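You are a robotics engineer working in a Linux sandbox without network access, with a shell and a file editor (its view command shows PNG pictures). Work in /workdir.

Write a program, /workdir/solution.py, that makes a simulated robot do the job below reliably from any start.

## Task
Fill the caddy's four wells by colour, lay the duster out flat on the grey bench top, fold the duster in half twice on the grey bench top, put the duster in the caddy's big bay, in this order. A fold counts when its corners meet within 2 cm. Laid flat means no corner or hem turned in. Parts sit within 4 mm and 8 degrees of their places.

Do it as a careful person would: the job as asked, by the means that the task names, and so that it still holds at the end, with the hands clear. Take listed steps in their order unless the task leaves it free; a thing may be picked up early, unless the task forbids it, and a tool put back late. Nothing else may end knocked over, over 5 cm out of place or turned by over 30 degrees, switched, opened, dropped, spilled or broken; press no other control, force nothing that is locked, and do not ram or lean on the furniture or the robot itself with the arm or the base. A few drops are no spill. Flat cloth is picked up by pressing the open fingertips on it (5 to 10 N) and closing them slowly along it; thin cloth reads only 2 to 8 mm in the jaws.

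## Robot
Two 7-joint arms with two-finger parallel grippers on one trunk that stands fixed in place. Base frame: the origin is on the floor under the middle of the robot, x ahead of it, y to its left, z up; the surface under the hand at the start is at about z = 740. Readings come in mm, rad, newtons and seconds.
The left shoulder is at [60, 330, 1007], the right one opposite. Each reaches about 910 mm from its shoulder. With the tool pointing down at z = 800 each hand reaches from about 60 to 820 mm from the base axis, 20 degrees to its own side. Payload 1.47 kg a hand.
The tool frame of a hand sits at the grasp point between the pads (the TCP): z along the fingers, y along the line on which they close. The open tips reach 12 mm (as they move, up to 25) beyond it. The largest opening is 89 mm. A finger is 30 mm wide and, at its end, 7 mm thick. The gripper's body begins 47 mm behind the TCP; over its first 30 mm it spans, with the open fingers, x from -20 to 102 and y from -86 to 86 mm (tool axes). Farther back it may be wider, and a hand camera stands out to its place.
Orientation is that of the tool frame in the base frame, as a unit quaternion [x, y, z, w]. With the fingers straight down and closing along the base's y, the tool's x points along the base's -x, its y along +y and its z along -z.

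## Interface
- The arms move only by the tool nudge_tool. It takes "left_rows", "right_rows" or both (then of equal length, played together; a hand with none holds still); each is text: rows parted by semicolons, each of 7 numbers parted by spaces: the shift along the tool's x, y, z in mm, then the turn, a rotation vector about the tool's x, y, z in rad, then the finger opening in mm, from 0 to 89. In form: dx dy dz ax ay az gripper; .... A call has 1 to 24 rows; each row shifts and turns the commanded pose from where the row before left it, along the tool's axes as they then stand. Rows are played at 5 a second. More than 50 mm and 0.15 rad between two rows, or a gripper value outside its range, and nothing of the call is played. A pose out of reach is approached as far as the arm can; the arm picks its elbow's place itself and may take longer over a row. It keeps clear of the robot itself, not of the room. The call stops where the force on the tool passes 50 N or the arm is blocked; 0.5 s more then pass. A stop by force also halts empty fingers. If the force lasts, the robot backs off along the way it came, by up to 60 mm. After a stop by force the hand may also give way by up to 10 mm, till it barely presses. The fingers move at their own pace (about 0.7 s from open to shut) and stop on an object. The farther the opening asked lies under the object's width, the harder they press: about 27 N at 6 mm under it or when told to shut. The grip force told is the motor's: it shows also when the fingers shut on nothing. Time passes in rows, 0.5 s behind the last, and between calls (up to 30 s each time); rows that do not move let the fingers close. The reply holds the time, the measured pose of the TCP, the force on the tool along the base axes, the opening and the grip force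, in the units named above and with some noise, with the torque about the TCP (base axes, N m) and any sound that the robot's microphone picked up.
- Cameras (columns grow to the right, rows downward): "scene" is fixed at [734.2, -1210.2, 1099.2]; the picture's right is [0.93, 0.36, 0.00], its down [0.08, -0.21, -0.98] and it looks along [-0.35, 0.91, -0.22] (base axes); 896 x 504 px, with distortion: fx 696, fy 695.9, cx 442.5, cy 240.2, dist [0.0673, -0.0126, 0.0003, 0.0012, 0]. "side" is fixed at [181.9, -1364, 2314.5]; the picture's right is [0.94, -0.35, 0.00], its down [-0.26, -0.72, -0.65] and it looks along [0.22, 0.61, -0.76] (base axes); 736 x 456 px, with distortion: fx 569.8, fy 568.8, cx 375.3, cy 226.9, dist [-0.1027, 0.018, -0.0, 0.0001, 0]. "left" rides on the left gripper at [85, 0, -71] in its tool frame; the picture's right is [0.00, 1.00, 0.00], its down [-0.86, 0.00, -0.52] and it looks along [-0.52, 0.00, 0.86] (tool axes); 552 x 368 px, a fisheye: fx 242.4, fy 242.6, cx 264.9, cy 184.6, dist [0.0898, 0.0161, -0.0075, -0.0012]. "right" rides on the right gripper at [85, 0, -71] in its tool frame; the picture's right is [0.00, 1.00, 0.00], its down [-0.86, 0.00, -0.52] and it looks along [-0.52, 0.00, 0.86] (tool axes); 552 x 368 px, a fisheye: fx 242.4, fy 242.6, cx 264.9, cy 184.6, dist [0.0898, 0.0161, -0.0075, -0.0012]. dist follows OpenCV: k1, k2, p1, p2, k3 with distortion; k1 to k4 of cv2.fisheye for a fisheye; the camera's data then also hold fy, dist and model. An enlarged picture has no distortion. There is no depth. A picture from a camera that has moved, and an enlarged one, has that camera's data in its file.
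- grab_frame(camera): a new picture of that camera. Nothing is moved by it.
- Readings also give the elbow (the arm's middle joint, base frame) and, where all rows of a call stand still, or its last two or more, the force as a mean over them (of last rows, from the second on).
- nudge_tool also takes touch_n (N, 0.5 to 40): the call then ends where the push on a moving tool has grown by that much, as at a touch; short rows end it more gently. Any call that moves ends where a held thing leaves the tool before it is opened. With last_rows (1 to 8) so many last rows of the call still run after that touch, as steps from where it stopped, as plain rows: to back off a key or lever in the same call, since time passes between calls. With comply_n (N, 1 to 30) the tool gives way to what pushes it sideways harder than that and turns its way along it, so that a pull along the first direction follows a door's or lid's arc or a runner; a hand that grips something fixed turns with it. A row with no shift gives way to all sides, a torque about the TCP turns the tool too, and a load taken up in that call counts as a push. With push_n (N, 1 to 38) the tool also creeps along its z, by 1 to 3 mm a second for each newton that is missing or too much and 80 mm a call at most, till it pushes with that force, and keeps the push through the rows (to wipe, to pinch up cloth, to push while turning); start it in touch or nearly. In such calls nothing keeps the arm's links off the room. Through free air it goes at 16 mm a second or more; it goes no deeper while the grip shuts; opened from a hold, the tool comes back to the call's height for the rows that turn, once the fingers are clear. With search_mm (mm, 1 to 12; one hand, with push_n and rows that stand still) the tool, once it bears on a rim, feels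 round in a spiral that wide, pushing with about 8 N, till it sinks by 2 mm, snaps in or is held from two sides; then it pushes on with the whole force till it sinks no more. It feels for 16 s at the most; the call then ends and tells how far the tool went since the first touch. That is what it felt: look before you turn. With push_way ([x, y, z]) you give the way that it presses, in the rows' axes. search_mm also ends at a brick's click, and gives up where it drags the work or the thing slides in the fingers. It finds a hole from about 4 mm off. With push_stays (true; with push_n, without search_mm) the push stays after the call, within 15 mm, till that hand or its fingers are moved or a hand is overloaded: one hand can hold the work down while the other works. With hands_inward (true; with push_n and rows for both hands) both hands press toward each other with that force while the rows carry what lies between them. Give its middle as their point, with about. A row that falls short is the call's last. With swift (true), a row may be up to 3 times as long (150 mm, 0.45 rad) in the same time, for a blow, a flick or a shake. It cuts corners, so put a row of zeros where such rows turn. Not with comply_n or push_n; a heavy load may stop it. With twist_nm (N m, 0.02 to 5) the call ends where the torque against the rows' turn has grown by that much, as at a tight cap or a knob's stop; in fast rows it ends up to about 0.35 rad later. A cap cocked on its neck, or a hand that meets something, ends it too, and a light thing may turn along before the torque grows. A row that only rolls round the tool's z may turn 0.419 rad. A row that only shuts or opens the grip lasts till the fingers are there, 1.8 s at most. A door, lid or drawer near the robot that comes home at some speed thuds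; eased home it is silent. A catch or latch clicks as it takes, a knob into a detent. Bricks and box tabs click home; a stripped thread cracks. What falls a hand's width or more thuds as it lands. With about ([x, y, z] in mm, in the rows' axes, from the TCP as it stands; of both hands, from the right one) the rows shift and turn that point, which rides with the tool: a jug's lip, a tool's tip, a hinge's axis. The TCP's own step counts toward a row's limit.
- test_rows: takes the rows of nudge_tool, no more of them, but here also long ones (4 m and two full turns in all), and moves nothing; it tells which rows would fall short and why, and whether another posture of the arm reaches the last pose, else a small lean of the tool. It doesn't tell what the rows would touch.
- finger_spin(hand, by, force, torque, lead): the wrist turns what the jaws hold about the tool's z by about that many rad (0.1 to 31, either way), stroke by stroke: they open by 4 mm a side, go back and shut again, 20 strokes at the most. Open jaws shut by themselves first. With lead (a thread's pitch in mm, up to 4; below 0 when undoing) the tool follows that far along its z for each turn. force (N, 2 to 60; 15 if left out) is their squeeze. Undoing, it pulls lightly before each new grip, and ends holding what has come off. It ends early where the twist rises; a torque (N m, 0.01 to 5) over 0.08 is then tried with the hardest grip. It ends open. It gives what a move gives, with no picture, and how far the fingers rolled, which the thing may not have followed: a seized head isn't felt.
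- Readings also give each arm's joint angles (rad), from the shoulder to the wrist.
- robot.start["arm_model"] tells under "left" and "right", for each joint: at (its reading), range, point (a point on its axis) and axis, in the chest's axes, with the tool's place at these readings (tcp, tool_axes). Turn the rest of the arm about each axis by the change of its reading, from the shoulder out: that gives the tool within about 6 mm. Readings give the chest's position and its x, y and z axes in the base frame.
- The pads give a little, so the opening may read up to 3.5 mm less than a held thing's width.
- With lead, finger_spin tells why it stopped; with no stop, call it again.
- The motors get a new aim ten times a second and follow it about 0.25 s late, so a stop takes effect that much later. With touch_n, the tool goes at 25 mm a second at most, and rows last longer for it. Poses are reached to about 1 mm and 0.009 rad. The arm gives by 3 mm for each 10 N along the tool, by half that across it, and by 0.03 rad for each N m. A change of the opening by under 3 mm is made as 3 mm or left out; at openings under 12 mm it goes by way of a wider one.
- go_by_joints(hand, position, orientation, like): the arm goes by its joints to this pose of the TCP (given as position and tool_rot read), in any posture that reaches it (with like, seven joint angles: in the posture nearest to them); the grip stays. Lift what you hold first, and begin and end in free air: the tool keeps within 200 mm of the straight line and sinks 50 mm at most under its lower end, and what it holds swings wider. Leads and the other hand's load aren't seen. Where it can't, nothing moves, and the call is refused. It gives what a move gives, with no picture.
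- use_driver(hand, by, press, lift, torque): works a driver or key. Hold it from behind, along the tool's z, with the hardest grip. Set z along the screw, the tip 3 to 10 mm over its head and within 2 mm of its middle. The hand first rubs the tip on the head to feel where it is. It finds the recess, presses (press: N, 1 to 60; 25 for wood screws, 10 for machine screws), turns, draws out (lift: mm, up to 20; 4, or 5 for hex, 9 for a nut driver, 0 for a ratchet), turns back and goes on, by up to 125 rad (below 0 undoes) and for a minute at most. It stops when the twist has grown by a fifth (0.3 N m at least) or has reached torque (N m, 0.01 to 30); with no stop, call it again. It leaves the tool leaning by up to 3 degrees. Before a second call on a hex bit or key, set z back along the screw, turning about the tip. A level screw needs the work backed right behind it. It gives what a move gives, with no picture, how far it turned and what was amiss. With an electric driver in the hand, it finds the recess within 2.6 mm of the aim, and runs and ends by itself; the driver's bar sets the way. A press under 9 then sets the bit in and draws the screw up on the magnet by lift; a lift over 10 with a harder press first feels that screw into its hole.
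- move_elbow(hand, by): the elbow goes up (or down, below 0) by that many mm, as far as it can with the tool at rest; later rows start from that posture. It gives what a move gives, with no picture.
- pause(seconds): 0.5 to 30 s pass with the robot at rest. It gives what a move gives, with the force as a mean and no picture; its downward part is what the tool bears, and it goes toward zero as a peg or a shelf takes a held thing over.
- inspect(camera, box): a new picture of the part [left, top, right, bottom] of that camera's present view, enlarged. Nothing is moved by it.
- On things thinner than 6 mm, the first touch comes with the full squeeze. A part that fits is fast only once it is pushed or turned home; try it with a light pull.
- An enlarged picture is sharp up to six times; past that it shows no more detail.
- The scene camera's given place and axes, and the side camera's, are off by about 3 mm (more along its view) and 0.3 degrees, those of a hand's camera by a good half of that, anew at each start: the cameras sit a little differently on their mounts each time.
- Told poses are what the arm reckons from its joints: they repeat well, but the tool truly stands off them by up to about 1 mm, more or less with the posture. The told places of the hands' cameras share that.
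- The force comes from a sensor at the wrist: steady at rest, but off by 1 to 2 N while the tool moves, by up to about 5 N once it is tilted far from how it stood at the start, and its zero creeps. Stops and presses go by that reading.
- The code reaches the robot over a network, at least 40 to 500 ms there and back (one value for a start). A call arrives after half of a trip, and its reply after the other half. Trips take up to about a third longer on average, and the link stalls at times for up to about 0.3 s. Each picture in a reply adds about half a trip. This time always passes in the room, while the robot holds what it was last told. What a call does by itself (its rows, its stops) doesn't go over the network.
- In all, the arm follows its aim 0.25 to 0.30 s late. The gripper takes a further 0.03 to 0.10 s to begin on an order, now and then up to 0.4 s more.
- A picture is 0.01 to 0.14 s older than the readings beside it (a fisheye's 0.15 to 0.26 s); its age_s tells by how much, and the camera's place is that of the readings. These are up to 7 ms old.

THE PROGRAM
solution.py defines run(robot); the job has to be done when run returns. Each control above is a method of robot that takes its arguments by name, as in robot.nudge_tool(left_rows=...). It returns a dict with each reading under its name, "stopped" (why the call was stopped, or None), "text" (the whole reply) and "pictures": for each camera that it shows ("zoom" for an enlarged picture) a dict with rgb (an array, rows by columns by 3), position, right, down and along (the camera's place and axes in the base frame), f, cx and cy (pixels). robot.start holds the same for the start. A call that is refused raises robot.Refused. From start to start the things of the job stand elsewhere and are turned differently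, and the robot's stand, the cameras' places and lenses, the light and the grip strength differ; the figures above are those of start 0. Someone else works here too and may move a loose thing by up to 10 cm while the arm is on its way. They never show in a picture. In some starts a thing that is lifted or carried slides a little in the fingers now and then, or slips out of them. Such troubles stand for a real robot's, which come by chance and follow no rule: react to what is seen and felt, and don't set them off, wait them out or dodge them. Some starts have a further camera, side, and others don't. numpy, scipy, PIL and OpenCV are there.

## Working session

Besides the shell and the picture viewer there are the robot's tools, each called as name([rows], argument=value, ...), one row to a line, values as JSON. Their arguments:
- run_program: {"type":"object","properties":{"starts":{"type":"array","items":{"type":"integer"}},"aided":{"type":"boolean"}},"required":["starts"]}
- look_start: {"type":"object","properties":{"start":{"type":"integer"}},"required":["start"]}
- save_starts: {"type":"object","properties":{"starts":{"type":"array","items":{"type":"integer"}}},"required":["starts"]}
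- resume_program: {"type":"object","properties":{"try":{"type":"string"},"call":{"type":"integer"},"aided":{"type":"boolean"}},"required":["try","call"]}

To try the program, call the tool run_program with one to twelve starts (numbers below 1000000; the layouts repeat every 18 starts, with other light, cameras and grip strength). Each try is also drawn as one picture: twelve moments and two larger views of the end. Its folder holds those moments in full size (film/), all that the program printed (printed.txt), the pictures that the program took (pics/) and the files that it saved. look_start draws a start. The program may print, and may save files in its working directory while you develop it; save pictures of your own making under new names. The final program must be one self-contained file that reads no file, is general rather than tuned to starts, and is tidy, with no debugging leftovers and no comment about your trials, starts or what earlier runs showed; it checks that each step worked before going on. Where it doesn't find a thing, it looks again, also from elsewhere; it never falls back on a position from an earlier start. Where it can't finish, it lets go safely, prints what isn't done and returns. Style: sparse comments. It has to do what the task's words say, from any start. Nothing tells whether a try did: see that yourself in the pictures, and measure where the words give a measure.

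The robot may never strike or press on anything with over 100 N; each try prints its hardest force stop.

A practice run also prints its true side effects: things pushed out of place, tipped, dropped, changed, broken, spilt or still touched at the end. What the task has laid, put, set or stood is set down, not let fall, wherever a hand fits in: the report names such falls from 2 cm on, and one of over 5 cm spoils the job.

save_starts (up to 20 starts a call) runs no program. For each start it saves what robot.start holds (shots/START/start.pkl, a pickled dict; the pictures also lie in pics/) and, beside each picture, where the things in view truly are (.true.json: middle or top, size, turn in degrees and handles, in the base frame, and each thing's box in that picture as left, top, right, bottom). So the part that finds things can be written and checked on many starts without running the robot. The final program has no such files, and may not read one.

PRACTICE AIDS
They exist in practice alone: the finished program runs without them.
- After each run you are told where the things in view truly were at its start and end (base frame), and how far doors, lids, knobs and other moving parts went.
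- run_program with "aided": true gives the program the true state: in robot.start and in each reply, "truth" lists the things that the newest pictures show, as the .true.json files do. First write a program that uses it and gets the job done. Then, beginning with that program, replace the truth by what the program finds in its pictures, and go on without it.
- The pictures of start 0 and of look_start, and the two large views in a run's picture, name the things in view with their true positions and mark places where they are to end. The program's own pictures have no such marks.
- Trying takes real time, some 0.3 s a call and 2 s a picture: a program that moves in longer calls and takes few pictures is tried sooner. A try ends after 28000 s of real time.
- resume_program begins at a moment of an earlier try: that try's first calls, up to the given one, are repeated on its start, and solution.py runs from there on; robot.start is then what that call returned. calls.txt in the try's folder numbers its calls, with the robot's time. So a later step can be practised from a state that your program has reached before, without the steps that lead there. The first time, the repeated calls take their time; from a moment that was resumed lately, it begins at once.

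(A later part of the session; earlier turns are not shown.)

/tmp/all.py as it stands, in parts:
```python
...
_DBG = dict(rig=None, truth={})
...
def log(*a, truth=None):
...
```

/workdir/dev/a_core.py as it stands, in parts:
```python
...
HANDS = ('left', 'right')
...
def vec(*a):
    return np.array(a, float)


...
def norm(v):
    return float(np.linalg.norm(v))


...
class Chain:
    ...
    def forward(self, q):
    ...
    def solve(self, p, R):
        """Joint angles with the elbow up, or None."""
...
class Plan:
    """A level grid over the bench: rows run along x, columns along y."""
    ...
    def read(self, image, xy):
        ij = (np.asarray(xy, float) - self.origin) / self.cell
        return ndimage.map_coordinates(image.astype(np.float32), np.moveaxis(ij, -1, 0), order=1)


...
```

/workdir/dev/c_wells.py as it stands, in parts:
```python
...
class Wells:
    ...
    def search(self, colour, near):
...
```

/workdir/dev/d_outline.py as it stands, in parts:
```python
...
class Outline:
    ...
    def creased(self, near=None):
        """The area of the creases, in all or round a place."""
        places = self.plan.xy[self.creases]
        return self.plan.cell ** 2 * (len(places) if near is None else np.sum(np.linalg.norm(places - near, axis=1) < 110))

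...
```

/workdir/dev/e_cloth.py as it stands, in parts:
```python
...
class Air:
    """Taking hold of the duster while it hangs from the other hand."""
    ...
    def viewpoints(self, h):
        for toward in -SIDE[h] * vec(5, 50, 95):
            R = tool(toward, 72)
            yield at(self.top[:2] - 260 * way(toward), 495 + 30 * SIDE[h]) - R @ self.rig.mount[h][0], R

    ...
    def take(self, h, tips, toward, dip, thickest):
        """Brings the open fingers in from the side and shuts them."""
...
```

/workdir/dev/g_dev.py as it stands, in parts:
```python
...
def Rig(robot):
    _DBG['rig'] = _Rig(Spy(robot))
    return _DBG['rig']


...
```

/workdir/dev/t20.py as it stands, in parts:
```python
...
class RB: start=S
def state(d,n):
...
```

View /workdir/v/a.png

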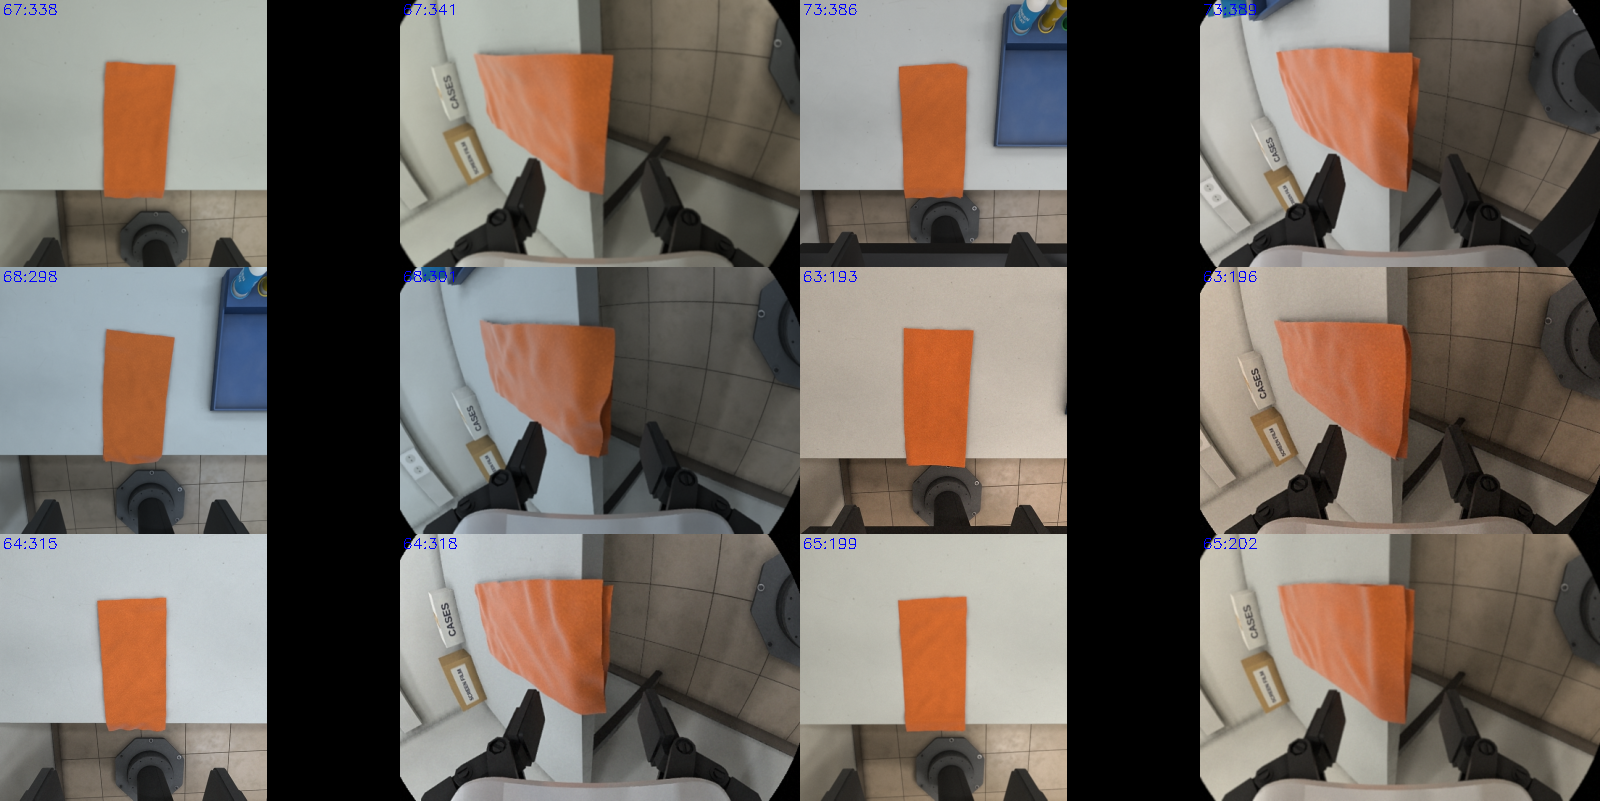

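```bash
cd /workdir; cat > dev/f2.py <<'E'
import sys,glob,re,numpy as np
for d in sorted(sum([glob.glob('/workdir/runs/%s_start*'%a) for a in sys.argv[1:]],[])):
    L=open(d+'/log.txt').read().split('\n'); last=None
    for i,l in enumerate(L):
        m=re.search(r'TRUE ((?:-?\d+,-?\d+,-?\d+ ){4})',l)
        if not m: continue
        c=np.array([[int(v) for v in q.split(',')] for q in m.group(1).split()])
        if re.search(r'\] pinched \d',l) and last is not None and np.ptp(c[:,0])>200:
            o=np.argsort(last[:,0]); hold=[float(v) for v in re.search(r'\[ ?([\d.]+) +([-\d.]+) *\]',l.split('pinched')[1]).groups()]
            nxt=next((x for x in L[i+1:] if ' size ' in x),''); n=re.search(r'TRUE ((?:-?\d+,-?\d+,-?\d+ ){4})',nxt)
            e=np.array([[int(v) for v in q.split(',')] for q in n.group(1).split()])
            f=lambda a:' '.join('%d,%d,%d'%tuple(v) for v in a)
            print(d[-11:],l.split()[0][1:],'w',l.split()[4],'near',f(last[o[:2]]-(hold[0],hold[1],740)),'far',f(last[o[2:]]-(hold[0],hold[1],740)),'| pull',(c-last)[o[2:],0].mean(),'| then',f((e[o]-e[o[2:]].mean(0))) if np.ptp(e[:,0])<200 else '', nxt.split()[4:7])
        last=c
E
python3 dev/f2.py 060 055 059
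```

```text
055_start53 318 w 2.70 near -17,69,8 1,59,3 far 272,50,7 278,50,9 | pull -1.0 | then 4,3,0 -5,-5,6 -2,0,0 2,0,0 ['151.5', '153.4', '0.97']
055_start55 442 w 11.2 near -14,-74,-4 -12,-73,-5 far 269,-59,12 281,-56,1 | pull -1.0 | then 3,1,4 -172,-28,-5 -6,-1,5 6,1,-5 ['162.3', '206.0', '0.79']
055_start56 210 w 2.90 near -18,-70,-1 -9,-73,5 far 269,-58,2 281,-61,4 | pull -4.0 | then 11,3,9 10,2,1 -6,1,-1 6,-1,1 ['151.6', '151.8', '0.98']
055_start59 201 w 2.70 near -12,-73,6 -11,-71,4 far 276,-63,5 281,-62,1 | pull 0.0 | then 0,0,3 -12,3,6 -1,0,1 1,0,-1 ['150.4', '150.8', '0.98']
055_start61 212 w 2.90 near -21,64,12 -16,60,8 far 271,59,2 273,52,1 | pull 0.0 | then 7,6,1 0,0,4 0,3,0 0,-3,0 ['148.7', '152.3', '0.98']
059_start18 16 w 2.90 near -14,71,1 -8,68,-1 far 278,64,5 285,62,1 | pull -4.0 | then 13,1,-1 2,-2,4 -2,0,1 2,0,-1 ['150.3', '152.2', '0.98']
060_start63 198 w 2.70 near -16,67,-5 -10,70,1 far 277,65,1 282,66,2 | pull -3.0 | then 9,-3,11 8,-1,10 -2,0,0 2,0,0 ['151.0', '151.5', '0.99']
060_start64 320 w 11.1 near -12,-72,-14 -8,-77,-5 far 274,-65,1 280,-66,3 | pull -6.5 | then  ['147.6', '285.2', '0.97']
060_start64 336 w 9.20 near -11,-74,-8 -7,-72,-24 far 274,-72,1 279,-73,3 | pull -6.5 | then  ['147.3', '286.1', '0.96']
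060_start64 352 w 2.70 near -11,-71,-8 -5,-75,-23 far 275,-71,1 279,-72,3 | pull -7.0 | then -25,23,44 -125,-32,-1 -2,0,-1 2,0,1 ['172.4', '178.8', '0.78']
060_start64 459 w 3.20 near -8,72,1 -7,70,-2 far 277,58,4 283,55,1 | pull 0.0 | then -1,5,7 -15,5,10 -2,1,1 2,-1,-1 ['149.8', '150.1', '0.98']
060_start65 204 w 3.20 near -17,-72,-6 -13,-75,1 far 276,-66,1 278,-67,3 | pull 0.0 | then 3,0,5 7,0,1 -1,0,-1 1,0,1 ['149.0', '150.3', '0.99']
060_start66 206 w 2.90 near -14,-69,-6 -8,-72,0 far 279,-62,2 280,-65,3 | pull -4.0 | then -58,69,8 11,3,15 -1,1,0 1,-1,0 ['150.9', '154.2', '0.98']
060_start66 419 w 2.90 near -13,74,-8 -8,71,-1 far 278,64,1 279,57,14 | pull -3.5 | then 11,1,7 12,1,6 0,1,-2 0,-1,2 ['151.6', '153.4', '0.98']
060_start67 343 w 9.50 near -12,73,-5 -6,69,-8 far 279,57,6 280,54,6 | pull -5.5 | then  ['150.0', '293.5', '0.96']
060_start67 352 w 10.4 near -9,73,-14 -2,66,-18 far 278,57,6 279,55,6 | pull -3.5 | then  ['149.4', '285.5', '0.96']
060_start67 368 w 8.30 near -13,72,-10 -6,69,-15 far 276,68,6 278,65,6 | pull -5.0 | then  ['150.2', '289.4', '0.95']
060_start67 384 w 10.9 near -14,71,-10 -7,67,-15 far 275,69,6 277,66,6 | pull -4.0 | then  ['149.6', '286.6', '0.96']
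060_start68 303 w 2.00 near -6,77,-17 -6,69,1 far 281,55,1 283,56,2 | pull 0.0 | then -148,48,5 -17,2,4 -1,0,0 1,0,0 ['176.6', '185.1', '0.79']
060_start68 441 w 2.00 near -11,77,-6 -5,75,-17 far 277,58,1 278,62,9 | pull -11.0 | then -40,-6,26 -155,48,-4 0,-1,-4 0,1,4 ['197.7', '206.5', '0.69']
060_start69 320 w 3.60 near -14,-67,-2 -2,-71,0 far 274,-61,6 285,-57,1 | pull -3.0 | then 10,5,0 -6,0,3 -4,-1,1 4,1,-1 ['150.4', '151.9', '0.97']
060_start70 293 w 2.90 near -14,-72,-3 -5,-74,2 far 275,-58,1 280,-62,1 | pull -3.0 | then 6,0,10 5,0,6 -2,1,0 2,-1,0 ['150.2', '151.8', '0.98']
060_start71 349 w 2.90 near -15,-72,0 -14,-74,-7 far 270,-62,11 276,-64,1 | pull -1.0 | then 12,4,2 5,0,4 -1,1,1 1,-1,-1 ['150.9', '151.6', '0.98']
060_start72 528 w 3.10 near -15,-74,3 -13,-74,-12 far 258,-50,1 277,-69,6 | pull -2.5 | then 16,-4,0 5,-7,12 -9,9,-1 9,-9,1 ['150.1', '152.8', '0.98']
060_start73 391 w 11.7 near -21,-67,-9 -16,-72,-5 far 269,-69,3 270,-70,1 | pull -6.0 | then  ['146.9', '286.5', '0.97']
060_start73 400 w 3.30 near -14,-72,-14 -11,-66,-22 far 269,-70,3 270,-71,1 | pull -5.0 | then -43,29,25 -115,-28,3 0,0,1 0,0,-1 ['175.4', '186.0', '0.75']
060_start74 174 w 2.90 near -16,71,-1 -9,69,-5 far 270,59,3 283,60,1 | pull -4.0 | then 18,2,-1 4,2,4 -5,-1,1 5,1,-1 ['150.1', '153.0', '0.98']
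```

```bash
cd /workdir; cat dev/t20.py | head -40; cat dev/zc.py | head -30
```

```text
import sys,re,pickle
exec(open('util.py').read())
exec(''.join(open(f).read() for f in 'a_core.py dbg.py b_see.py c_wells.py d_outline.py e_cloth.py'.split()))
log=lambda *a,**k:None
os.chdir('/tmp')
LAY=[(295,-275),(345,-75),(295,-125),(395,-225),(395,-175),(395,-125),(495,-175),(495,-125),(395,-75),(395,-225),(445,-275),(445,-275),(295,-275),(495,-275),(445,-75),(445,-225),(295,-225),(395,-175)]
S=pickle.load(open('/workdir/shots/0/start.pkl','rb'))
class RB: start=S
def state(d,n):
    recs=[json.loads(l) for l in open(d+'/pics.txt')]
    rec=[x for x in recs if x['n']<=n][-1]
    pic=load(d+'/'+rec['file']); t=[t for t in rec['truth'] if t['name']=='duster'][0]
    sort_colours(pic,grey_of(load(glob.glob(d+'/pics/*_%s.png'%rec['cam'])[0])) if 0 else grey_of(pic))
    rig=Rig(RB()); b=Bench(rig); F,y=LAY[int(d.split('start')[-1])%18]
    b.bay,b.ahead,b.front,b.caddy_side=vec(F+193,y-100),vec(1,0),F,y
    b.wells={c:b.bay+(130,v) for c,v in zip(THINGS,(-66.5,-16.5,24.5,72.4))}
    D=Duster(rig,b); D.outline,_=find_duster(pic,np.array(t['centre'][:2]))
    _DBG.update(n=n,pic=pic); _DBG['truth']['duster']=t
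    return D,t
if __name__=='__main__':
  ims=[]
  for d in sorted(glob.glob('/workdir/runs/0[35]5_start*')):
    for l in open(d+'/log.txt'):
        if '>> unfurl' in l:
            n=int(l.split()[0][1:]); D,t=state(d,n)
            if 0.42<D.outline.share<0.9 and t['lies_open']>0.42 and min(D.outline.size())>165:
                w,holds,body=D.best_hem()
                _DBG['k']=0; show(D.outline,holds or [],'%.2f'%w); im=cv2.resize(cv2.imread('v01_%d.png'%n),(230,230),interpolation=cv2.INTER_AREA)
                cv2.putText(im,d[-2:]+':%d'%n,(2,14),0,0.5,(255,0,0),1); ims.append(im)
  while len(ims)%8: ims.append(ims[0]*0)
  cv2.imwrite('/workdir/v/a.png',np.vstack([np.hstack(ims[k:k+8]) for k in range(0,len(ims),8)]))
import sys,json,cv2,numpy as np,glob,os
sys.path.insert(0,'/workdir')
exec(open('/workdir/dev/a_core.py').read())
# zc.py run:call:corner ... : zoom on a true corner in the last picture up to that call
ims=[]
for a in sys.argv[1:]:
    r,n,c=a.split(':'); d=glob.glob('/workdir/runs/'+r)[0]
    recs=[json.loads(l) for l in open(d+'/pics.txt')]
    rec=[x for x in recs if x['n']<=int(n)][-1]
    f=d+'/'+rec['file']; cam=json.load(open(f[:-4]+'.json'))
    cam={k:(np.array(v) if isinstance(v,list) else v) for k,v in cam.items()}
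    im=cv2.imread(f)
    t=[t for t in rec['truth'] if t['name']=='duster'][0]
    C=np.array(t['own_corners'],float)['ABCD'.index(c)]
    pl=Plan(C[:2],60,0.4,1)
    o=np.dstack([pl.take(cam,im[...,k]) for k in range(3)]).astype(np.uint8)[::-1,::-1].copy()
    o=np.clip((o.astype(float)-o.mean())*1.8+130,0,255).astype(np.uint8)
    cv2.circle(o,(150,150),2,(0,0,0),-1)
    cv2.putText(o,a.split('start')[-1]+' z%d'%C[2],(2,14),0,0.5,(255,0,0),1)
    ims.append(o)
while len(ims)%6 and len(ims)>6: ims.append(ims[0]*0)
cv2.imwrite('/workdir/v/a.png',np.vstack([np.hstack(ims[k:k+6]) for k in range(0,len(ims),6)]))
```

```bash
cd /workdir/dev; cat > t30.py <<'E'
exec(open('t20.py').read().split("if __name__")[0])
ims=[]
for a in sys.argv[2:]:
    r,n=a.split(':'); d=glob.glob('/workdir/runs/'+r)[0]
    D,t=state(d,int(n)); o=D.outline; pic=_DBG['pic']
    H=int(sys.argv[1]); pl=Plan(o.middle,H,H/150,1)
    im=np.dstack([pl.take(pic,pic['rgb'][...,k]) for k in (2,1,0)])
    im=np.clip((im-im.mean())*1.6+130,0,255).astype(np.uint8)[::-1,::-1].copy()
    def px(p): return tuple(int(v) for v in (150-(np.array(p[:2])-o.middle)[::-1]/(H/150)))
    for p in o.plan.xy[o.creases][::2]: cv2.circle(im,px(p),0,(255,0,0),-1)
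    for c,k in zip(t['own_corners'],'ABCD'): cv2.circle(im,px(c),2,(0,0,0),-1); cv2.putText(im,k,px(c),0,0.4,(0,0,0),1)
    cv2.putText(im,a.split('start')[-1]+' cr%d'%o.creased(),(2,14),0,0.5,(255,0,0),1); ims.append(im[:300,:300])
while len(ims)%5 and len(ims)>5: ims.append(ims[0]*0)
cv2.imwrite('/workdir/v/a.png',np.vstack([np.hstack(ims[k:k+5]) for k in range(0,len(ims),5)]))
E
python3 t30.py 110 060_start66:211 060_start66:424 060_start63:203 060_start64:464 060_start65:209 060_start69:325 060_start70:298 060_start71:354 060_start72:533 060_start74:179
```

```text
(no output)
```

View /workdir/v/a.png

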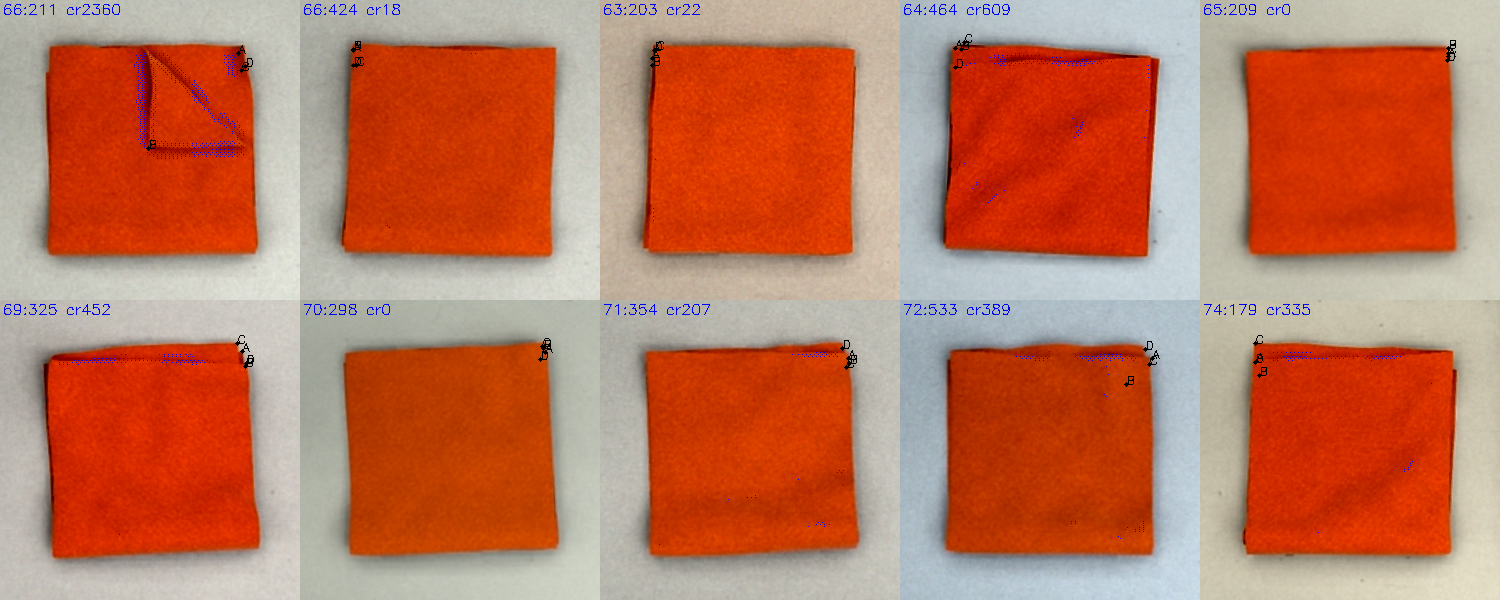

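```bash
cd /workdir; cat > dev/f1.py <<'E'
import sys,glob,re,numpy as np
def tr(l):
    m=re.search(r'TRUE ((?:-?\d+,-?\d+,-?\d+ ){4})',l)
    return np.array([[int(v) for v in q.split(',')] for q in m.group(1).split()],float)
for d in sorted(sum([glob.glob('/workdir/runs/%s_start*'%a) for a in sys.argv[1:]],[])):
    L=open(d+'/log.txt').read().split('\n')
    for i,l in enumerate(L):
        if 'centre left' in l and 'TRUE' in l:
            c=tr(l); nxt=next((x for x in L[i+1:] if ' size ' in x),None)
            if not nxt: continue
            e=tr(nxt)
            T={x.split()[4]:np.array([float(v) for v in re.search(r'\[ *([-\d.]+) +([-\d.]+) *\]',x.split('touch')[1]).groups()]) for x in L[i:i+6] if 'touch' in x and '!' not in x}
            if len(T)<2: continue
            along=T['left']-T['right']; along/=np.linalg.norm(along); ah=np.array([along[1],-along[0]])
            rel=(c[:,:2]-c[:,:2].mean(0)); u=rel@ah; v=rel@along
            k=lambda a,b:np.argmax(a*u+b*v)
            NL,FL,NR,FR=k(-1,1),k(1,1),k(-1,-1),k(1,-1)
            shear=((v[FL]+v[FR])-(v[NL]+v[NR]))/2
            offL=(T['left']-(c[NL,:2]+c[FL,:2])/2)@ah; offR=(T['right']-(c[NR,:2]+c[FR,:2])/2)@ah
            w=[x for x in L[i:i+8] if 'pinched' in x][0].split('pinched')[1]
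            print(d[-11:],l.split()[0][1:],'spin %4.0f shear %5.1f off %5.1f %5.1f'%(np.degrees(np.arctan2(-along[0],along[1])),shear,offL,offR),'up-low L',(e[FL]-e[NL]).astype(int),'R',(e[FR]-e[NR]).astype(int),'z0',(c[[NL,FL,NR,FR],2]-740).astype(int),w)
E
python3 dev/f1.py 060 055 05[0-4] 04? | cut -c1-150
```

```text
055_start51 253 spin   -3 shear  -5.7 off   2.8   0.9 up-low L [  1 -10  10] R [ 1 -2  3] z0 [1 6 1 4]  (2.40 2.90)
055_start51 399 spin   -0 shear   4.8 off   1.6   0.3 up-low L [ 4 -2  2] R [1 1 1] z0 [1 1 1 3]  (2.90 2.90)
055_start53 295 spin    1 shear  -2.1 off   6.5  -6.9 up-low L [ -9 -18  -9] R [ 0 -7  2] z0 [1 1 1 2]  (2.70 2.30)
055_start54 197 spin    2 shear  14.2 off   2.4  -2.5 up-low L [ 2  4 16] R [2 5 1] z0 [4 5 1 1]  (3.00 3.00)
055_start55 418 spin   -4 shear  -2.7 off   2.7  -2.2 up-low L [  2 -11  11] R [ 1 -3  2] z0 [ 1 11  1  1]  (2.90 2.40)
055_start56 187 spin   -1 shear  14.2 off   1.2  -1.5 up-low L [ 3 12  2] R [4 9 3] z0 [1 2 3 2]  (3.10 2.90)
055_start58 161 spin   -1 shear  11.4 off   2.9  -0.9 up-low L [1 5 2] R [3 8 0] z0 [1 1 1 2]  (2.80 2.80)
055_start58 385 spin   -0 shear  -0.5 off   1.3  -0.2 up-low L [10 -3  2] R [ 3 -5  1] z0 [2 2 2 1]  (2.80 2.40)
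055_start59 178 spin    1 shear  -1.8 off   2.0   1.4 up-low L [ 1 -4  4] R [ 2 -2  2] z0 [1 1 1 3]  (2.70 2.30)
055_start61 182 spin    0 shear  -2.8 off  -2.5   0.3 up-low L [5 4 4] R [7 3 1] z0 [1 1 2 1]  (2.90 2.40)
060_start63 175 spin    1 shear  -4.6 off  -0.8  -1.6 up-low L [ 4 -7  0] R [ 1 -5  1] z0 [1 1 1 1]  (2.70 2.30)
060_start64 255 spin    1 shear  18.2 off   3.8  -2.5 up-low L [ 6 27  0] R [59 27  0] z0 [1 1 5 1]  (2.40 2.40)
060_start64 297 spin    0 shear   9.0 off   2.0   1.1 up-low L [2 6 2] R [6 8 1] z0 [1 1 6 1]  (2.70 2.40)
060_start64 436 spin   -1 shear   3.6 off   1.8  -0.3 up-low L [2 2 4] R [3 6 3] z0 [1 2 7 1]  (2.40 2.70)
060_start65 181 spin   -3 shear   9.8 off   4.5  -1.1 up-low L [2 2 2] R [4 6 3] z0 [1 1 1 1]  (2.90 2.90)
060_start66 183 spin    1 shear   9.5 off   2.3  11.0 up-low L [4 2 1] R [ 3  6 -1] z0 [1 1 1 1]  (2.90 2.90)
060_start66 396 spin    3 shear -11.2 off  -1.5  10.5 up-low L [ 1 -6  0] R [-6 -1 13] z0 [ 1  1  3 14]  (2.90 2.40)
060_start67 320 spin   -0 shear   0.8 off  -3.6   2.1 up-low L [4 4 3] R [2 2 0] z0 [14  2  1  1]  (2.70 2.70)
060_start68 280 spin    2 shear  -9.6 off   5.4   2.6 up-low L [ -6 -11   9] R [ 1 -3  1] z0 [2 8 2 1]  (2.90 2.90)
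060_start68 412 spin    0 shear  -1.5 off   2.1  -2.5 up-low L [ 3 -3  6] R [ 4 -1  8] z0 [1 4 9 4]  (2.90 2.30)
060_start69 255 spin    3 shear -28.6 off -10.3   7.3 up-low L [ 36 -31  10] R [-12 -25   1] z0 [ 3 18  1  3]  (2.90 2.10)
060_start69 297 spin    1 shear  -9.7 off   0.6   5.3 up-low L [  4 -11   5] R [ -6 -12   0] z0 [4 1 1 1]  (2.90 3.10)
060_start70 270 spin    2 shear  12.6 off  -1.6   0.2 up-low L [4 4 1] R [2 8 0] z0 [18  1  1  1]  (3.20 2.60)
060_start71 326 spin   -0 shear  -2.0 off   1.5  -1.0 up-low L [-1 -6 10] R [-1  2  1] z0 [ 3 11  1  1]  (2.90 2.90)
060_start72 505 spin    3 shear  16.2 off  -4.8  -2.3 up-low L [20 20  3] R [ 1  4 10] z0 [17  4  5  5]  (2.80 3.10)
060_start73 360 spin   -2 shear   6.5 off   2.2  -0.4 up-low L [0 0 2] R [4 5 0] z0 [3 1 1 1]  (2.70 2.40)
060_start74 151 spin    1 shear  10.8 off   0.0   2.3 up-low L [3 7 4] R [-2 12  2] z0 [1 3 2 1]  (2.90 2.90)
```

```bash
cd /workdir; grep -n -B12 -A6 -E "^\[16[89] " runs/060_start72/log.txt | cut -c1-220 | head -50; echo; grep -E "^\[37[2-6] " runs/055_start52/log.txt | cut -c1-260; echo;  grep -E "^\[25[6-9] " runs/055_start54/log.txt | cut -c1-260
```

```text
59-[132 216s 545w] tip [ 546.   88. 1068.] | TRUE 579,8,1324 693,25,1193 523,84,1079 679,20,1136 0.09
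60-[132 216s 545w] side 13.0 -5 90.0 272.0 84.4
61-[135 224s 572w] reach | TRUE 579,8,1324 693,24,1193 523,82,1079 679,20,1136 0.09
62-[136 227s 582w] pinched (2.80) [ -12.7   17.5 -182. ] -5 (47.0 336.0 1304.1) | TRUE 579,8,1324 679,4,1190 572,98,1055 683,-2,1141 0.09
63-[139 239s 645w] taut 100.5 268.6 True 2.80 2.10
64-[140 239s 647w] hang2 | TRUE 548,-83,1097 555,134,994 619,261,1029 538,176,998 0.16
65-[147 257s 720w] >> unfurl
66-[149 263s 730w] touch left [760.5  14.6] -9.30 15 0.76
67-[150 273s 775w] pinched (4.90)
68-[158 290s 847w] tip [ 645.   44. 1000.] | TRUE 573,5,1315 534,17,1127 648,38,994 543,26,1086 0.12
69-[161 295s 865w] reach | TRUE 573,6,1315 541,15,1125 635,65,995 550,25,1085 0.11
70-[162 297s 870w] pinched (2.10) [  54.7   54.  -329. ] 80 (237.0 -289.1 1243.0) | TRUE 573,5,1315 543,11,1125 643,68,997 548,25,1086 0.12
71:[168 308s 939w]    ! nudge_tool the left forearm leant on something, up to 176 N / hardest press of base, trunk or arm so far: 176 N / stopped in row 4 (left hand): the arm was blocked (forearm on something outside); 
72-[170 315s 955w]    ! go_by_joints hardest press of base, trunk or arm so far: 176 N
73-[171 319s 957w] tip [ 632.   64. 1032.] | TRUE 622,73,1027 550,-22,1174 580,18,1330 553,25,1120 0.1
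74-[171 319s 957w] side 122.5 -5 130.0 308.0 24.6
75-[174 327s 983w] reach | TRUE 622,73,1027 550,-22,1174 580,18,1330 553,25,1120 0.1
76-[175 328s 987w] pinched (0.00) [ -65.4   42.4 -178. ] -5 (-0.10 372.9 1295.0) | TRUE 622,73,1027 550,-22,1174 580,18,1330 553,24,1120 0.1
77-[183 340s 1030w] tip [ 624.   70. 1034.] | TRUE 622,73,1027 551,-22,1174 580,18,1330 553,25,1120 0.1

[375 817s 3194w]    ! nudge_tool the left forearm leant on something, up to 111 N / hardest press of base, trunk or arm so far: 100 N / stopped in row 6 (left hand): the arm was blocked (forearm on something outside); the commanded pose is now the measured one

[259 535s 1578w]    ! nudge_tool the left forearm leant on something, up to 49 N / hardest press of base, trunk or arm so far: 45 N / stopped in row 4 (left hand): the arm was blocked (forearm on something outside); the commanded pose is now the measured one
```

```bash
cd /workdir; sed -n '/^class Chain/,$p' dev/a_core.py
```

```text
class Chain:
    """Kinematics of one arm, from the robot's own arm model."""

    def __init__(self, model, chest, axes):
        A = np.array(axes, float).T
        self.at = np.array(model['at'])
        self.lo, self.hi = np.array(model['range']).T
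        self.points = np.array(model['point']) @ A.T + chest
        self.axes = np.array([unit(a) for a in np.array(model['axis']) @ A.T])
        self.tcp = A @ model['tcp'] + chest
        self.R = Rot.from_matrix(A @ np.array(model['tool_axes']).T).as_matrix()
        self.K = [np.cross(np.eye(3), a) for a in self.axes]
        self.shoulder = self.points[0]
        self.span = self.longest()

    def forward(self, q):
        M, t = np.eye(3), np.zeros(3)
        P, W = np.empty((7, 3)), np.empty((7, 3))
        for i, d in enumerate(q - self.at):
            P[i], W[i] = M @ self.points[i] + t, M @ self.axes[i]
            M = M @ (np.eye(3) + math.sin(d) * self.K[i] + (1 - math.cos(d)) * self.K[i] @ self.K[i])
            t = P[i] - M @ self.points[i]
        return M @ self.tcp + t, M @ self.R, P, W

    def longest(self):
        P = self.points
        back = self.R.T @ (P[5] - self.tcp)
        self.wrist_back, self.wrist_side = -back[2], norm(back[:2])
        return norm(P[3] - P[0]) + norm(P[5] - P[3])

    def spare(self, p, R):
        """How many mm of reach the arm has left at this pose."""
        d = p - self.wrist_back * R[:, 2] - self.shoulder
        along = d @ R[:, 2]
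        return self.span - math.hypot(along, norm(d - along * R[:, 2]) - self.wrist_side)

    def solve(self, p, R):
        """Joint angles with the elbow up, or None."""
        q = vec(heading(p - self.shoulder) * math.pi / 180 * np.sign(self.axes[0][2]), 0.3, 0, 2.0, 0, 0.6, 0)
        lo, hi = self.lo + 0.1, self.hi - 0.1
        weights = vec(1, 1, 0.2, 1, 0.5, 1, 1)
        for _ in range(120):
            c, C, P, W = self.forward(q)
            e = np.r_[p - c, 250 * rotvec(R @ C.T)]
            if norm(e) < 0.5:
                return q
            J = np.vstack([np.cross(W, c - P).T, 250 * W.T]) * weights
            dq = weights * (J.T @ np.linalg.solve(J @ J.T + 40 * np.eye(6), e * min(1, 90 / norm(e))))
            q = np.clip(q + dq * min(1, 0.3 / (np.abs(dq).max() + 1e-9)), lo, hi)
        return None

    def bones(self, p, R):
        """Points along the forearm, the wrist and the gripper's body at a pose."""
        q = self.solve(p, R)
        if q is None:
            return None
        P = self.forward(q)[2]
        line = [P[3], P[4], P[5], p - self.wrist_back * R[:, 2], p - 70 * R[:, 2]]
        return np.vstack([np.linspace(a, b, 8) for a, b in zip(line, line[1:])] + [p + R @ (55, 0, -75)])


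# ---------------------------------------------------------------- pictures

def project(cam, P):
    P = np.asarray(P, float) - cam['position']
    x, y, z = P @ cam['right'], P @ cam['down'], P @ cam['along']
    if cam.get('model') == 'fisheye':
        r = np.hypot(x, y) + 1e-9
        t = np.arctan2(r, z)
        k = cam['dist']
        s = np.minimum(t, 1.5)
        s = t * (1 + s * s * (k[0] + s * s * (k[1] + s * s * (k[2] + s * s * k[3])))) / r
    else:
        s = 1 / np.maximum(z, 1e-3)
    return np.stack([cam['f'] * x * s + cam['cx'], cam.get('fy', cam['f']) * y * s + cam['cy']], -1)


def rays(cam, uv):
    uv = np.asarray(uv, float)
    x, y = (uv[..., 0] - cam['cx']) / cam['f'], (uv[..., 1] - cam['cy']) / cam.get('fy', cam['f'])
    z = np.ones_like(x)
    if cam.get('model') == 'fisheye':
        r = np.hypot(x, y) + 1e-9
        t = np.linspace(0, 1.5, 300)
        k = cam['dist']
        t = np.interp(r, t * (1 + t * t * (k[0] + t * t * (k[1] + t * t * (k[2] + t * t * k[3])))), t)
        x, y, z = x * np.sin(t) / r, y * np.sin(t) / r, np.cos(t)
    return x[..., None] * cam['right'] + y[..., None] * cam['down'] + z[..., None] * cam['along']


def on_level(cam, uv, height):
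    d = rays(cam, uv)
    reach = (BENCH + height - cam['position'][2]) / np.minimum(d[..., 2], -1e-3)
    return (cam['position'] + d * reach[..., None])[..., :2]


def sample(pic, colour, points):
    """How much of a colour shows at these points."""
    return ndimage.map_coordinates(pic['masks'][colour].astype(float), project(pic, points).T[::-1], order=1)


class Plan:
    """A level grid over the bench: rows run along x, columns along y."""

    def __init__(self, middle, half, cell, height):
        half = np.broadcast_to(half, 2)
        self.origin, self.cell = np.asarray(middle[:2], float) - half, cell
        self.shape = tuple(int(2 * h / cell) + 1 for h in half)
        self.xy = self.origin + cell * np.stack(np.indices(self.shape), -1)
        self.points = np.dstack([self.xy, np.full(self.shape, BENCH + height)])

    def take(self, cam, image):
        uv = project(cam, self.points).astype(np.float32)
        return cv2.remap(image.astype(np.float32), uv[..., 0], uv[..., 1], cv2.INTER_LINEAR)

    def read(self, image, xy):
        ij = (np.asarray(xy, float) - self.origin) / self.cell
        return ndimage.map_coordinates(image.astype(np.float32), np.moveaxis(ij, -1, 0), order=1)


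HUES = {'red': (-16, 9, 0.42), 'orange': (8, 29, 0.48), 'yellow': (41, 64, 0.45), 'green': (100, 165, 0.15),
        'blue': (186, 211, 0.36), 'navy': (211, 240, 0.3)}


def grey_of(pic):
    """The colour that the bench's grey has in a wide picture."""
    px = pic['rgb'].reshape(-1, 3).astype(float)
    px = px[(px.min(1) > 0.8 * px.max(1)) & (px.max(1) > 70)]
    level = px.sum(1)
    return np.median(px[level >= np.percentile(level, 40)], 0)


def sort_colours(pic, grey):
    rgb = cv2.GaussianBlur(pic['rgb'].astype(np.float32), (0, 0), 0.6) / grey.astype(np.float32)
    hue, sat, val = cv2.split(cv2.cvtColor(rgb, cv2.COLOR_RGB2HSV))
    hue = np.where(hue > 300, hue - 360, hue)
    pic['masks'] = {name: (hue >= a) & (hue < b) & (sat > s) & (val > 0.14) for name, (a, b, s) in HUES.items()}
    pic['masks']['dark'] = (val < 0.48) & (sat < 0.33) & ~pic['masks']['green']
    pic['masks']['pale'] = (val > 0.48) & (sat < 0.16)
    pic['hsv'] = hue, sat, val
    return pic


# ---------------------------------------------------------------- the robot

class Rig:
    """Motion and pictures in base coordinates."""

    def __init__(self, robot):
        self.robot = robot
        start = self.now = robot.start
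        self.chain = {h: Chain(start['arm_model'][h], np.array(start['chest position']), start['chest axes'])
                      for h in HANDS}
        self.opening = {h: 89.0 for h in HANDS}
        self.grey, self.mount, self.first = {}, {}, {}
        for h in HANDS:
            pic = dict(start['pictures'][h])
            p, R = self.pose(h)
            self.grey[h] = grey_of(pic)
            self.mount[h] = [R.T @ (pic['position'] - p)] + [R.T @ pic[k] for k in ('right', 'down', 'along')]
            self.first[h] = sort_colours(pic, self.grey[h])

    def pose(self, h):
        return np.array(self.now[h + '_position'], float), Rot.from_quat(self.now[h + '_tool_rot']).as_matrix()

    def width(self, h):
        return self.now[h + '_width']

    def force(self, h):
        return np.array(self.now.get(h + '_mean force', self.now[h + '_contact_force']), float)

    def nudge(self, paths, **options):
        """Plays rows of (place, axes, opening) for each hand. Returns why it stopped, if it did."""
        count = len(next(iter(paths.values())))
        last = {h: self.pose(h) for h in paths}
        for first in range(0, count, 24):
            rows = {}
            for h, path in paths.items():
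                text = []
                for p, R, opening in path[first:first + 24]:
                    shift, spin = last[h][1].T @ (p - last[h][0]), rotvec(last[h][1].T @ R)
                    text.append('%.2f %.2f %.2f %.4f %.4f %.4f %.1f' % (*shift, *spin, opening))
                    last[h], self.opening[h] = (p, R), opening
                rows[h + '_rows'] = ';'.join(text)
            self.now = self.robot.nudge_tool(**rows, **options)
            if self.now['stopped']:
                return self.now['stopped']
        return None

    def move(self, legs, step=40.0, rest=1, **options):
        """Straight legs for one hand or both. A leg ends at (place, axes, opening); None keeps a value."""
        legs = {h: v if isinstance(v, list) else [v] for h, v in legs.items()}
        here = {h: (*self.pose(h), self.opening[h]) for h in legs}
        paths = {h: [] for h in legs}
        for k in range(len(next(iter(legs.values())))):
            there = {h: tuple(old if new is None else new for new, old in itertools.zip_longest(legs[h][k], here[h]))
                     for h in legs}
            spin = {h: rotvec(here[h][1].T @ there[h][1]) for h in legs}
            n = max(math.ceil(max(norm(there[h][0] - here[h][0]) / step, norm(spin[h]) / 0.14, 1)) for h in legs)
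            for h in legs:
                paths[h] += [(here[h][0] + (there[h][0] - here[h][0]) * i / n,
                              here[h][1] @ cv2.Rodrigues(spin[h] * i / n)[0], there[h][2]) for i in range(1, n + 1)]
            here = there
        return self.nudge({h: paths[h] + [here[h]] * rest for h in legs}, **options)

    def trim(self, h, p, R, within=0.35):
        for _ in range(3):
            q, Q = self.pose(h)
            if norm(q - p) < within and norm(rotvec(Q.T @ R)) < 0.005:
                break
            self.move({h: (p, R)})

    def set_fingers(self, **openings):
        return self.nudge({h: [(*self.pose(h), w)] * 2 for h, w in openings.items()})

    def swing(self, h, p, R):
        """Goes through free air into an elbow-up posture."""
        q = self.chain[h].solve(p, R)
        like = {} if q is None else {'like': q.tolist()}
        try:
            self.now = self.robot.go_by_joints(hand=h, position=p.tolist(),
                                               orientation=Rot.from_matrix(R).as_quat().tolist(), **like)
        except self.robot.Refused:
            return False
        return True

    def straighten(self, *hands):
        """Brings a free arm whose joints have wandered back into the elbow-up posture."""
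        for h in hands:
            p, R = self.pose(h)
            q = self.chain[h].solve(p, R)
            if q is not None and np.abs(q - self.now[h + '_joint angles']).max() > 0.6:
                log('straighten', h, self.now[h + '_joint angles'], q.tolist())
                self.swing(h, p, R)

    def raise_elbows(self):
        for h in HANDS:
            elbow = self.now[h + '_elbow'] - self.chain[h].shoulder
            if elbow[2] < 90 or SIDE[h] * elbow[1] > 115:
                self.now = self.robot.move_elbow(hand=h, by=150)
                log('elbow', h, elbow, self.now[h + '_elbow'] - self.chain[h].shoulder)

    @staticmethod
    def parked(h):
        return at((480, 400) if h == 'left' else (330, -540), 330), tool(0, 18), 89

    def legs_to(self, h, p, R, opening=None):
        """Two legs to a pose, which turn the hand the way round that its wrist can go."""
        (q, Q), shoulder = self.pose(h), self.chain[h].shoulder
        spin = wrap(yaw_of(R), heading(p - shoulder)) - wrap(yaw_of(Q), heading(q - shoulder))
        halfway = turn(UP, spin / 2) @ Q
        halfway = halfway @ cv2.Rodrigues(rotvec(halfway.T @ turn(UP, -spin / 2) @ R) / 2)[0]
        return [((p + q) / 2, halfway, opening), (p, R)]

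    def park(self, h):
        p, R, _ = self.parked(h)
        if norm(self.pose(h)[0] - p) > 30 and not (h == 'left' and self.swing(h, p, R)):
            self.move({h: self.legs_to(h, p, R)}, step=48, rest=0)

    def part_hands(self):
        """Where one hand stands behind the other, parks the nearer one."""
        left, right = (self.pose(h)[0] for h in HANDS)
        if left[1] - right[1] < 130:
            self.park(HANDS[int(right[0] < left[0])])

    def make_way(self, h):
        """Parks the other hand."""
        self.park(HANDS[h == 'left'])

    def within_reach(self, h, p, R):
        """The place, drawn toward the shoulder as far as the arm needs."""
        chain = self.chain[h]
        while chain.spare(p, R) < 20:
            p = p + 10 * unit(chain.shoulder - p) * (1, 1, 0)
        return p

    def fingertips(self, h, xy, height, yaw, lean=0.0, tilt=np.eye(3)):
        """The pose with the closed fingertips at this place, leant outward as far as the reach needs."""
        chain = self.chain[h]
        d = unit(xy - chain.shoulder[:2])
        if abs(d @ way(yaw)) > 0.8:
            d = way(yaw) * np.sign(d @ way(yaw))
        for more in range(0, 60, 2):
            R = turn(vec(d[1], -d[0], 0), more) @ tilt @ tool(yaw, lean)
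            p = at(xy, height + 14 * abs(R[2, 0]) + 8 * abs(R[2, 1])) - R @ FINGERTIP
            if chain.spare(p, R) > 17:
                break
        return p, R

    def camera(self, h):
        p, R = self.pose(h)
        place, right, down, along = self.mount[h]
        return dict(self.first[h], position=p + R @ place, right=R @ right, down=R @ down, along=R @ along)

    def over(self, h, xy, height, R):
        """Where the tool has to be for its camera to stand over a place."""
        return at(xy - (R @ self.mount[h][0])[:2], height)

    def picture(self, h):
        return sort_colours(dict(self.robot.grab_frame(camera=h)['pictures'][h]), self.grey[h])

    def close_up(self, h, points):
        """An enlarged picture that takes in these points."""
        cam = self.camera(h)
        size = np.array(cam['rgb'].shape[1::-1])
        uv = project(cam, np.reshape(points, (-1, 3)))
        lo = np.clip(uv.min(0), 0, size - 40)
        hi = np.clip(uv.max(0), lo + 40, size)
        reply = self.robot.inspect(camera=h, box=[int(v) for v in (*lo, *hi)])
        return sort_colours(dict(reply['pictures']['zoom']), self.grey[h])


def disc(xy, radius, *heights):
    return np.array([at(xy + radius * way(a), z) for z in heights for a in range(0, 360, 30)])
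```

```bash
cd /workdir; sed -n '160,171p' runs/060_start72/calls.txt | cut -c1-330; echo; sed -n '370,377p' runs/055_start52/calls.txt | cut -c1-250; echo; sed -n '254,260p' runs/055_start54/calls.txt | cut -c1-250; grep -h -E "elbow|no swing" runs/060_*/log.txt | cut -c1-110 | head -30
```

```text
160 295.0 s nudge_tool
161 295.3 s inspect
162 297.0 s nudge_tool
163 300.5 s nudge_tool
164 301.9 s nudge_tool
165 303.9 s nudge_tool
166 308.3 s go_by_joints
167 308.4 s grab_frame
168 314.6 s nudge_tool
169 314.7 s grab_frame
170 319.2 s go_by_joints
171 319.3 s grab_frame

370 810.7 s nudge_tool
371 812.1 s nudge_tool
372 813.3 s nudge_tool
373 817.1 s go_by_joints
374 817.2 s grab_frame
375 820.4 s nudge_tool
376 820.5 s grab_frame
377 824.2 s go_by_joints

254 528.2 s nudge_tool
255 529.6 s nudge_tool
256 530.9 s nudge_tool
257 534.7 s go_by_joints
258 534.9 s grab_frame
259 537.3 s nudge_tool
260 537.4 s grab_frame
[230 446s 1521w]    ! move_elbow right hand out of reach, approached as far as the arm can: row 1
[230 448s 1521w] elbow right [  -6.9 -244.9  169.2] [-13.9 -55.9 291.9]
[443 939s 3056w] elbow right [  -4.8 -245.2  169.1] [-13.  -55.  291.9]
[290 574s 1729w]    ! move_elbow right hand out of reach, approached as far as the arm can: row 1
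[290 575s 1729w] elbow right [261.  112.7  89. ] [259.1 115.6  92.1]
[317 715s 2022w]    ! move_elbow right hand out of reach, approached as far as the arm can: row 1
[317 717s 2022w] elbow right [  11.9 -223.8  195.2] [-12.2 -67.1 289.9]
[204 385s 1229w]    ! move_elbow left hand out of reach, approached as far as the arm can: row 1 / hardest pre
[204 386s 1229w] elbow left [-186.1  122.5  197.1] [-209.     5.8  212.1]
[552 1283s 3890w]    ! move_elbow right hand out of reach, approached as far as the arm can: row 1 / hardest p
[552 1285s 3890w] elbow right [  -6.  -244.2  171.1] [-15.  -56.4 292. ]
[331 618s 1777w]    ! move_elbow left hand out of reach, approached as far as the arm can: row 1
[331 619s 1777w] elbow left [-151.2  144.7  211. ] [-166.3   12.9  247. ]
[452 916s 2664w] elbow left [-146.1  161.9  203.2] [-161.9  -26.2  248. ]
[491 1006s 3112w] elbow left [-150.1  152.8  206.9] [-170.    31.9  242.2]
[591 1253s 4025w] elbow left [-157.1  130.8  215.8] [-171.3   34.9  240.9]
[198 476s 1182w]    ! move_elbow right hand out of reach, approached as far as the arm can: row 1
[198 478s 1182w] elbow right [  47.2 -164.   244.2] [ 15.  -70.8 289.2]
```

```bash
cd /workdir/dev; cat > t31.py <<'E'
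exec(open('t20.py').read().split("if __name__")[0])
rig=Rig(RB())
for h in HANDS:
  print(h,'range',np.round(rig.chain[h].lo,2),np.round(rig.chain[h].hi,2))
  for y in (20,95):
    air=Air(rig,None,vec(590,y))
    for p,R in air.viewpoints(h):
        q=rig.chain[h].solve(p,R)
        print(h,y,np.round(p),None if q is None else (np.round(q,2).tolist(),np.round(rig.chain[h].forward(q)[2][[3,5]]).tolist()))
E
python3 t31.py; cd ..; python3 - <<'E'
import glob,json,re
# how often is a survey swing refused
for d in sorted(glob.glob('runs/060_start*')+glob.glob('runs/055_start*')):
    C=[l.split() for l in open(d+'/calls.txt')]; out=[]
    for i in range(1,len(C)-4):
        k=[c[3] if len(c)>3 else '' for c in C[i:i+6]]
        if len(k)==6 and k[1::2]==['grab_frame']*3 and k[0::2]!=['go_by_joints']*3 and 'go_by_joints' in k and all(x in('go_by_joints','nudge_tool') for x in k[0::2]): out.append(C[i][0]+':'+''.join(x[0] for x in k[0::2]))
    print(d[-11:],out)
E
```

```text
left range [-3.  -2.  -3.  -0.1 -3.  -1.7 -3. ] [3.  2.1 3.  3.2 3.  3.1 3. ]
left 20 [ 371.   39. 1163.] ([1.02, -0.66, 0.09, 2.51, -1.33, 0.94, 1.7], [[-16.0, 445.0, 1271.0], [147.0, 135.0, 1249.0]])
left 20 [ 449.  188. 1163.] ([0.26, -0.8, -0.12, 2.61, 1.29, 0.65, -1.57], [[-106.0, 380.0, 1249.0], [240.0, 319.0, 1239.0]])
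left 20 [ 609.  239. 1163.] ([-0.31, 0.41, 0.05, 1.36, 1.16, 1.83, -1.88], [[219.0, 378.0, 1254.0], [557.0, 472.0, 1261.0]])
left 95 [ 371.  114. 1163.] ([0.72, -0.96, 0.13, 2.71, -1.19, 0.68, 1.47], [[-101.0, 463.0, 1218.0], [142.0, 210.0, 1232.0]])
left 95 [ 449.  263. 1163.] ([-0.17, -0.74, -0.1, 2.56, 1.28, 1.05, -1.69], [[-99.0, 308.0, 1258.0], [242.0, 392.0, 1248.0]])
left 95 [ 609.  314. 1163.] ([-0.44, 0.52, 0.05, 1.19, 1.13, 1.97, -1.88], [[235.0, 410.0, 1234.0], [557.0, 547.0, 1261.0]])
right range [-3.  -2.  -3.  -0.1 -3.  -1.7 -3. ] [3.  2.1 3.  3.2 3.  3.1 3. ]
right 20 [ 371.    2. 1103.] ([1.15, -0.45, 0.05, 2.5, -1.46, 1.01, 1.94], [[25.0, -404.0, 1293.0], [152.0, -88.0, 1205.0]])
right 20 [ 448. -148. 1103.] ([0.49, -0.72, -0.14, 2.69, 1.59, 0.43, -1.85], [[-73.0, -409.0, 1261.0], [246.0, -275.0, 1199.0]])
right 20 [ 608. -199. 1103.] ([-0.24, 0.39, 0.05, 1.54, 1.16, 1.7, -2.0], [[217.0, -365.0, 1257.0], [559.0, -429.0, 1209.0]])
right 95 [ 371.   77. 1103.] ([1.29, -0.2, -0.0, 2.27, -1.45, 1.1, 1.98], [[58.0, -336.0, 1304.0], [153.0, -12.0, 1208.0]])
right 95 [ 448.  -73. 1103.] ([0.9, -0.57, -0.24, 2.53, 2.0, 0.14, -2.18], [[-3.0, -429.0, 1281.0], [258.0, -202.0, 1220.0]])
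right 95 [ 608. -124. 1103.] ([-0.09, 0.36, 0.06, 1.59, 1.21, 1.56, -1.97], [[212.0, -341.0, 1263.0], [558.0, -354.0, 1207.0]])
055_start51 []
055_start52 ['373:gng']
055_start53 []
055_start54 ['257:gng']
055_start55 []
055_start56 []
055_start57 ['260:gng']
055_start58 []
055_start59 []
055_start60 []
055_start61 []
055_start62 []
060_start63 []
060_start64 []
060_start65 []
060_start66 []
060_start67 ['173:gng']
060_start68 []
060_start69 []
060_start70 []
060_start71 []
060_start72 ['166:gng']
060_start73 ['477:gng']
060_start74 []
```

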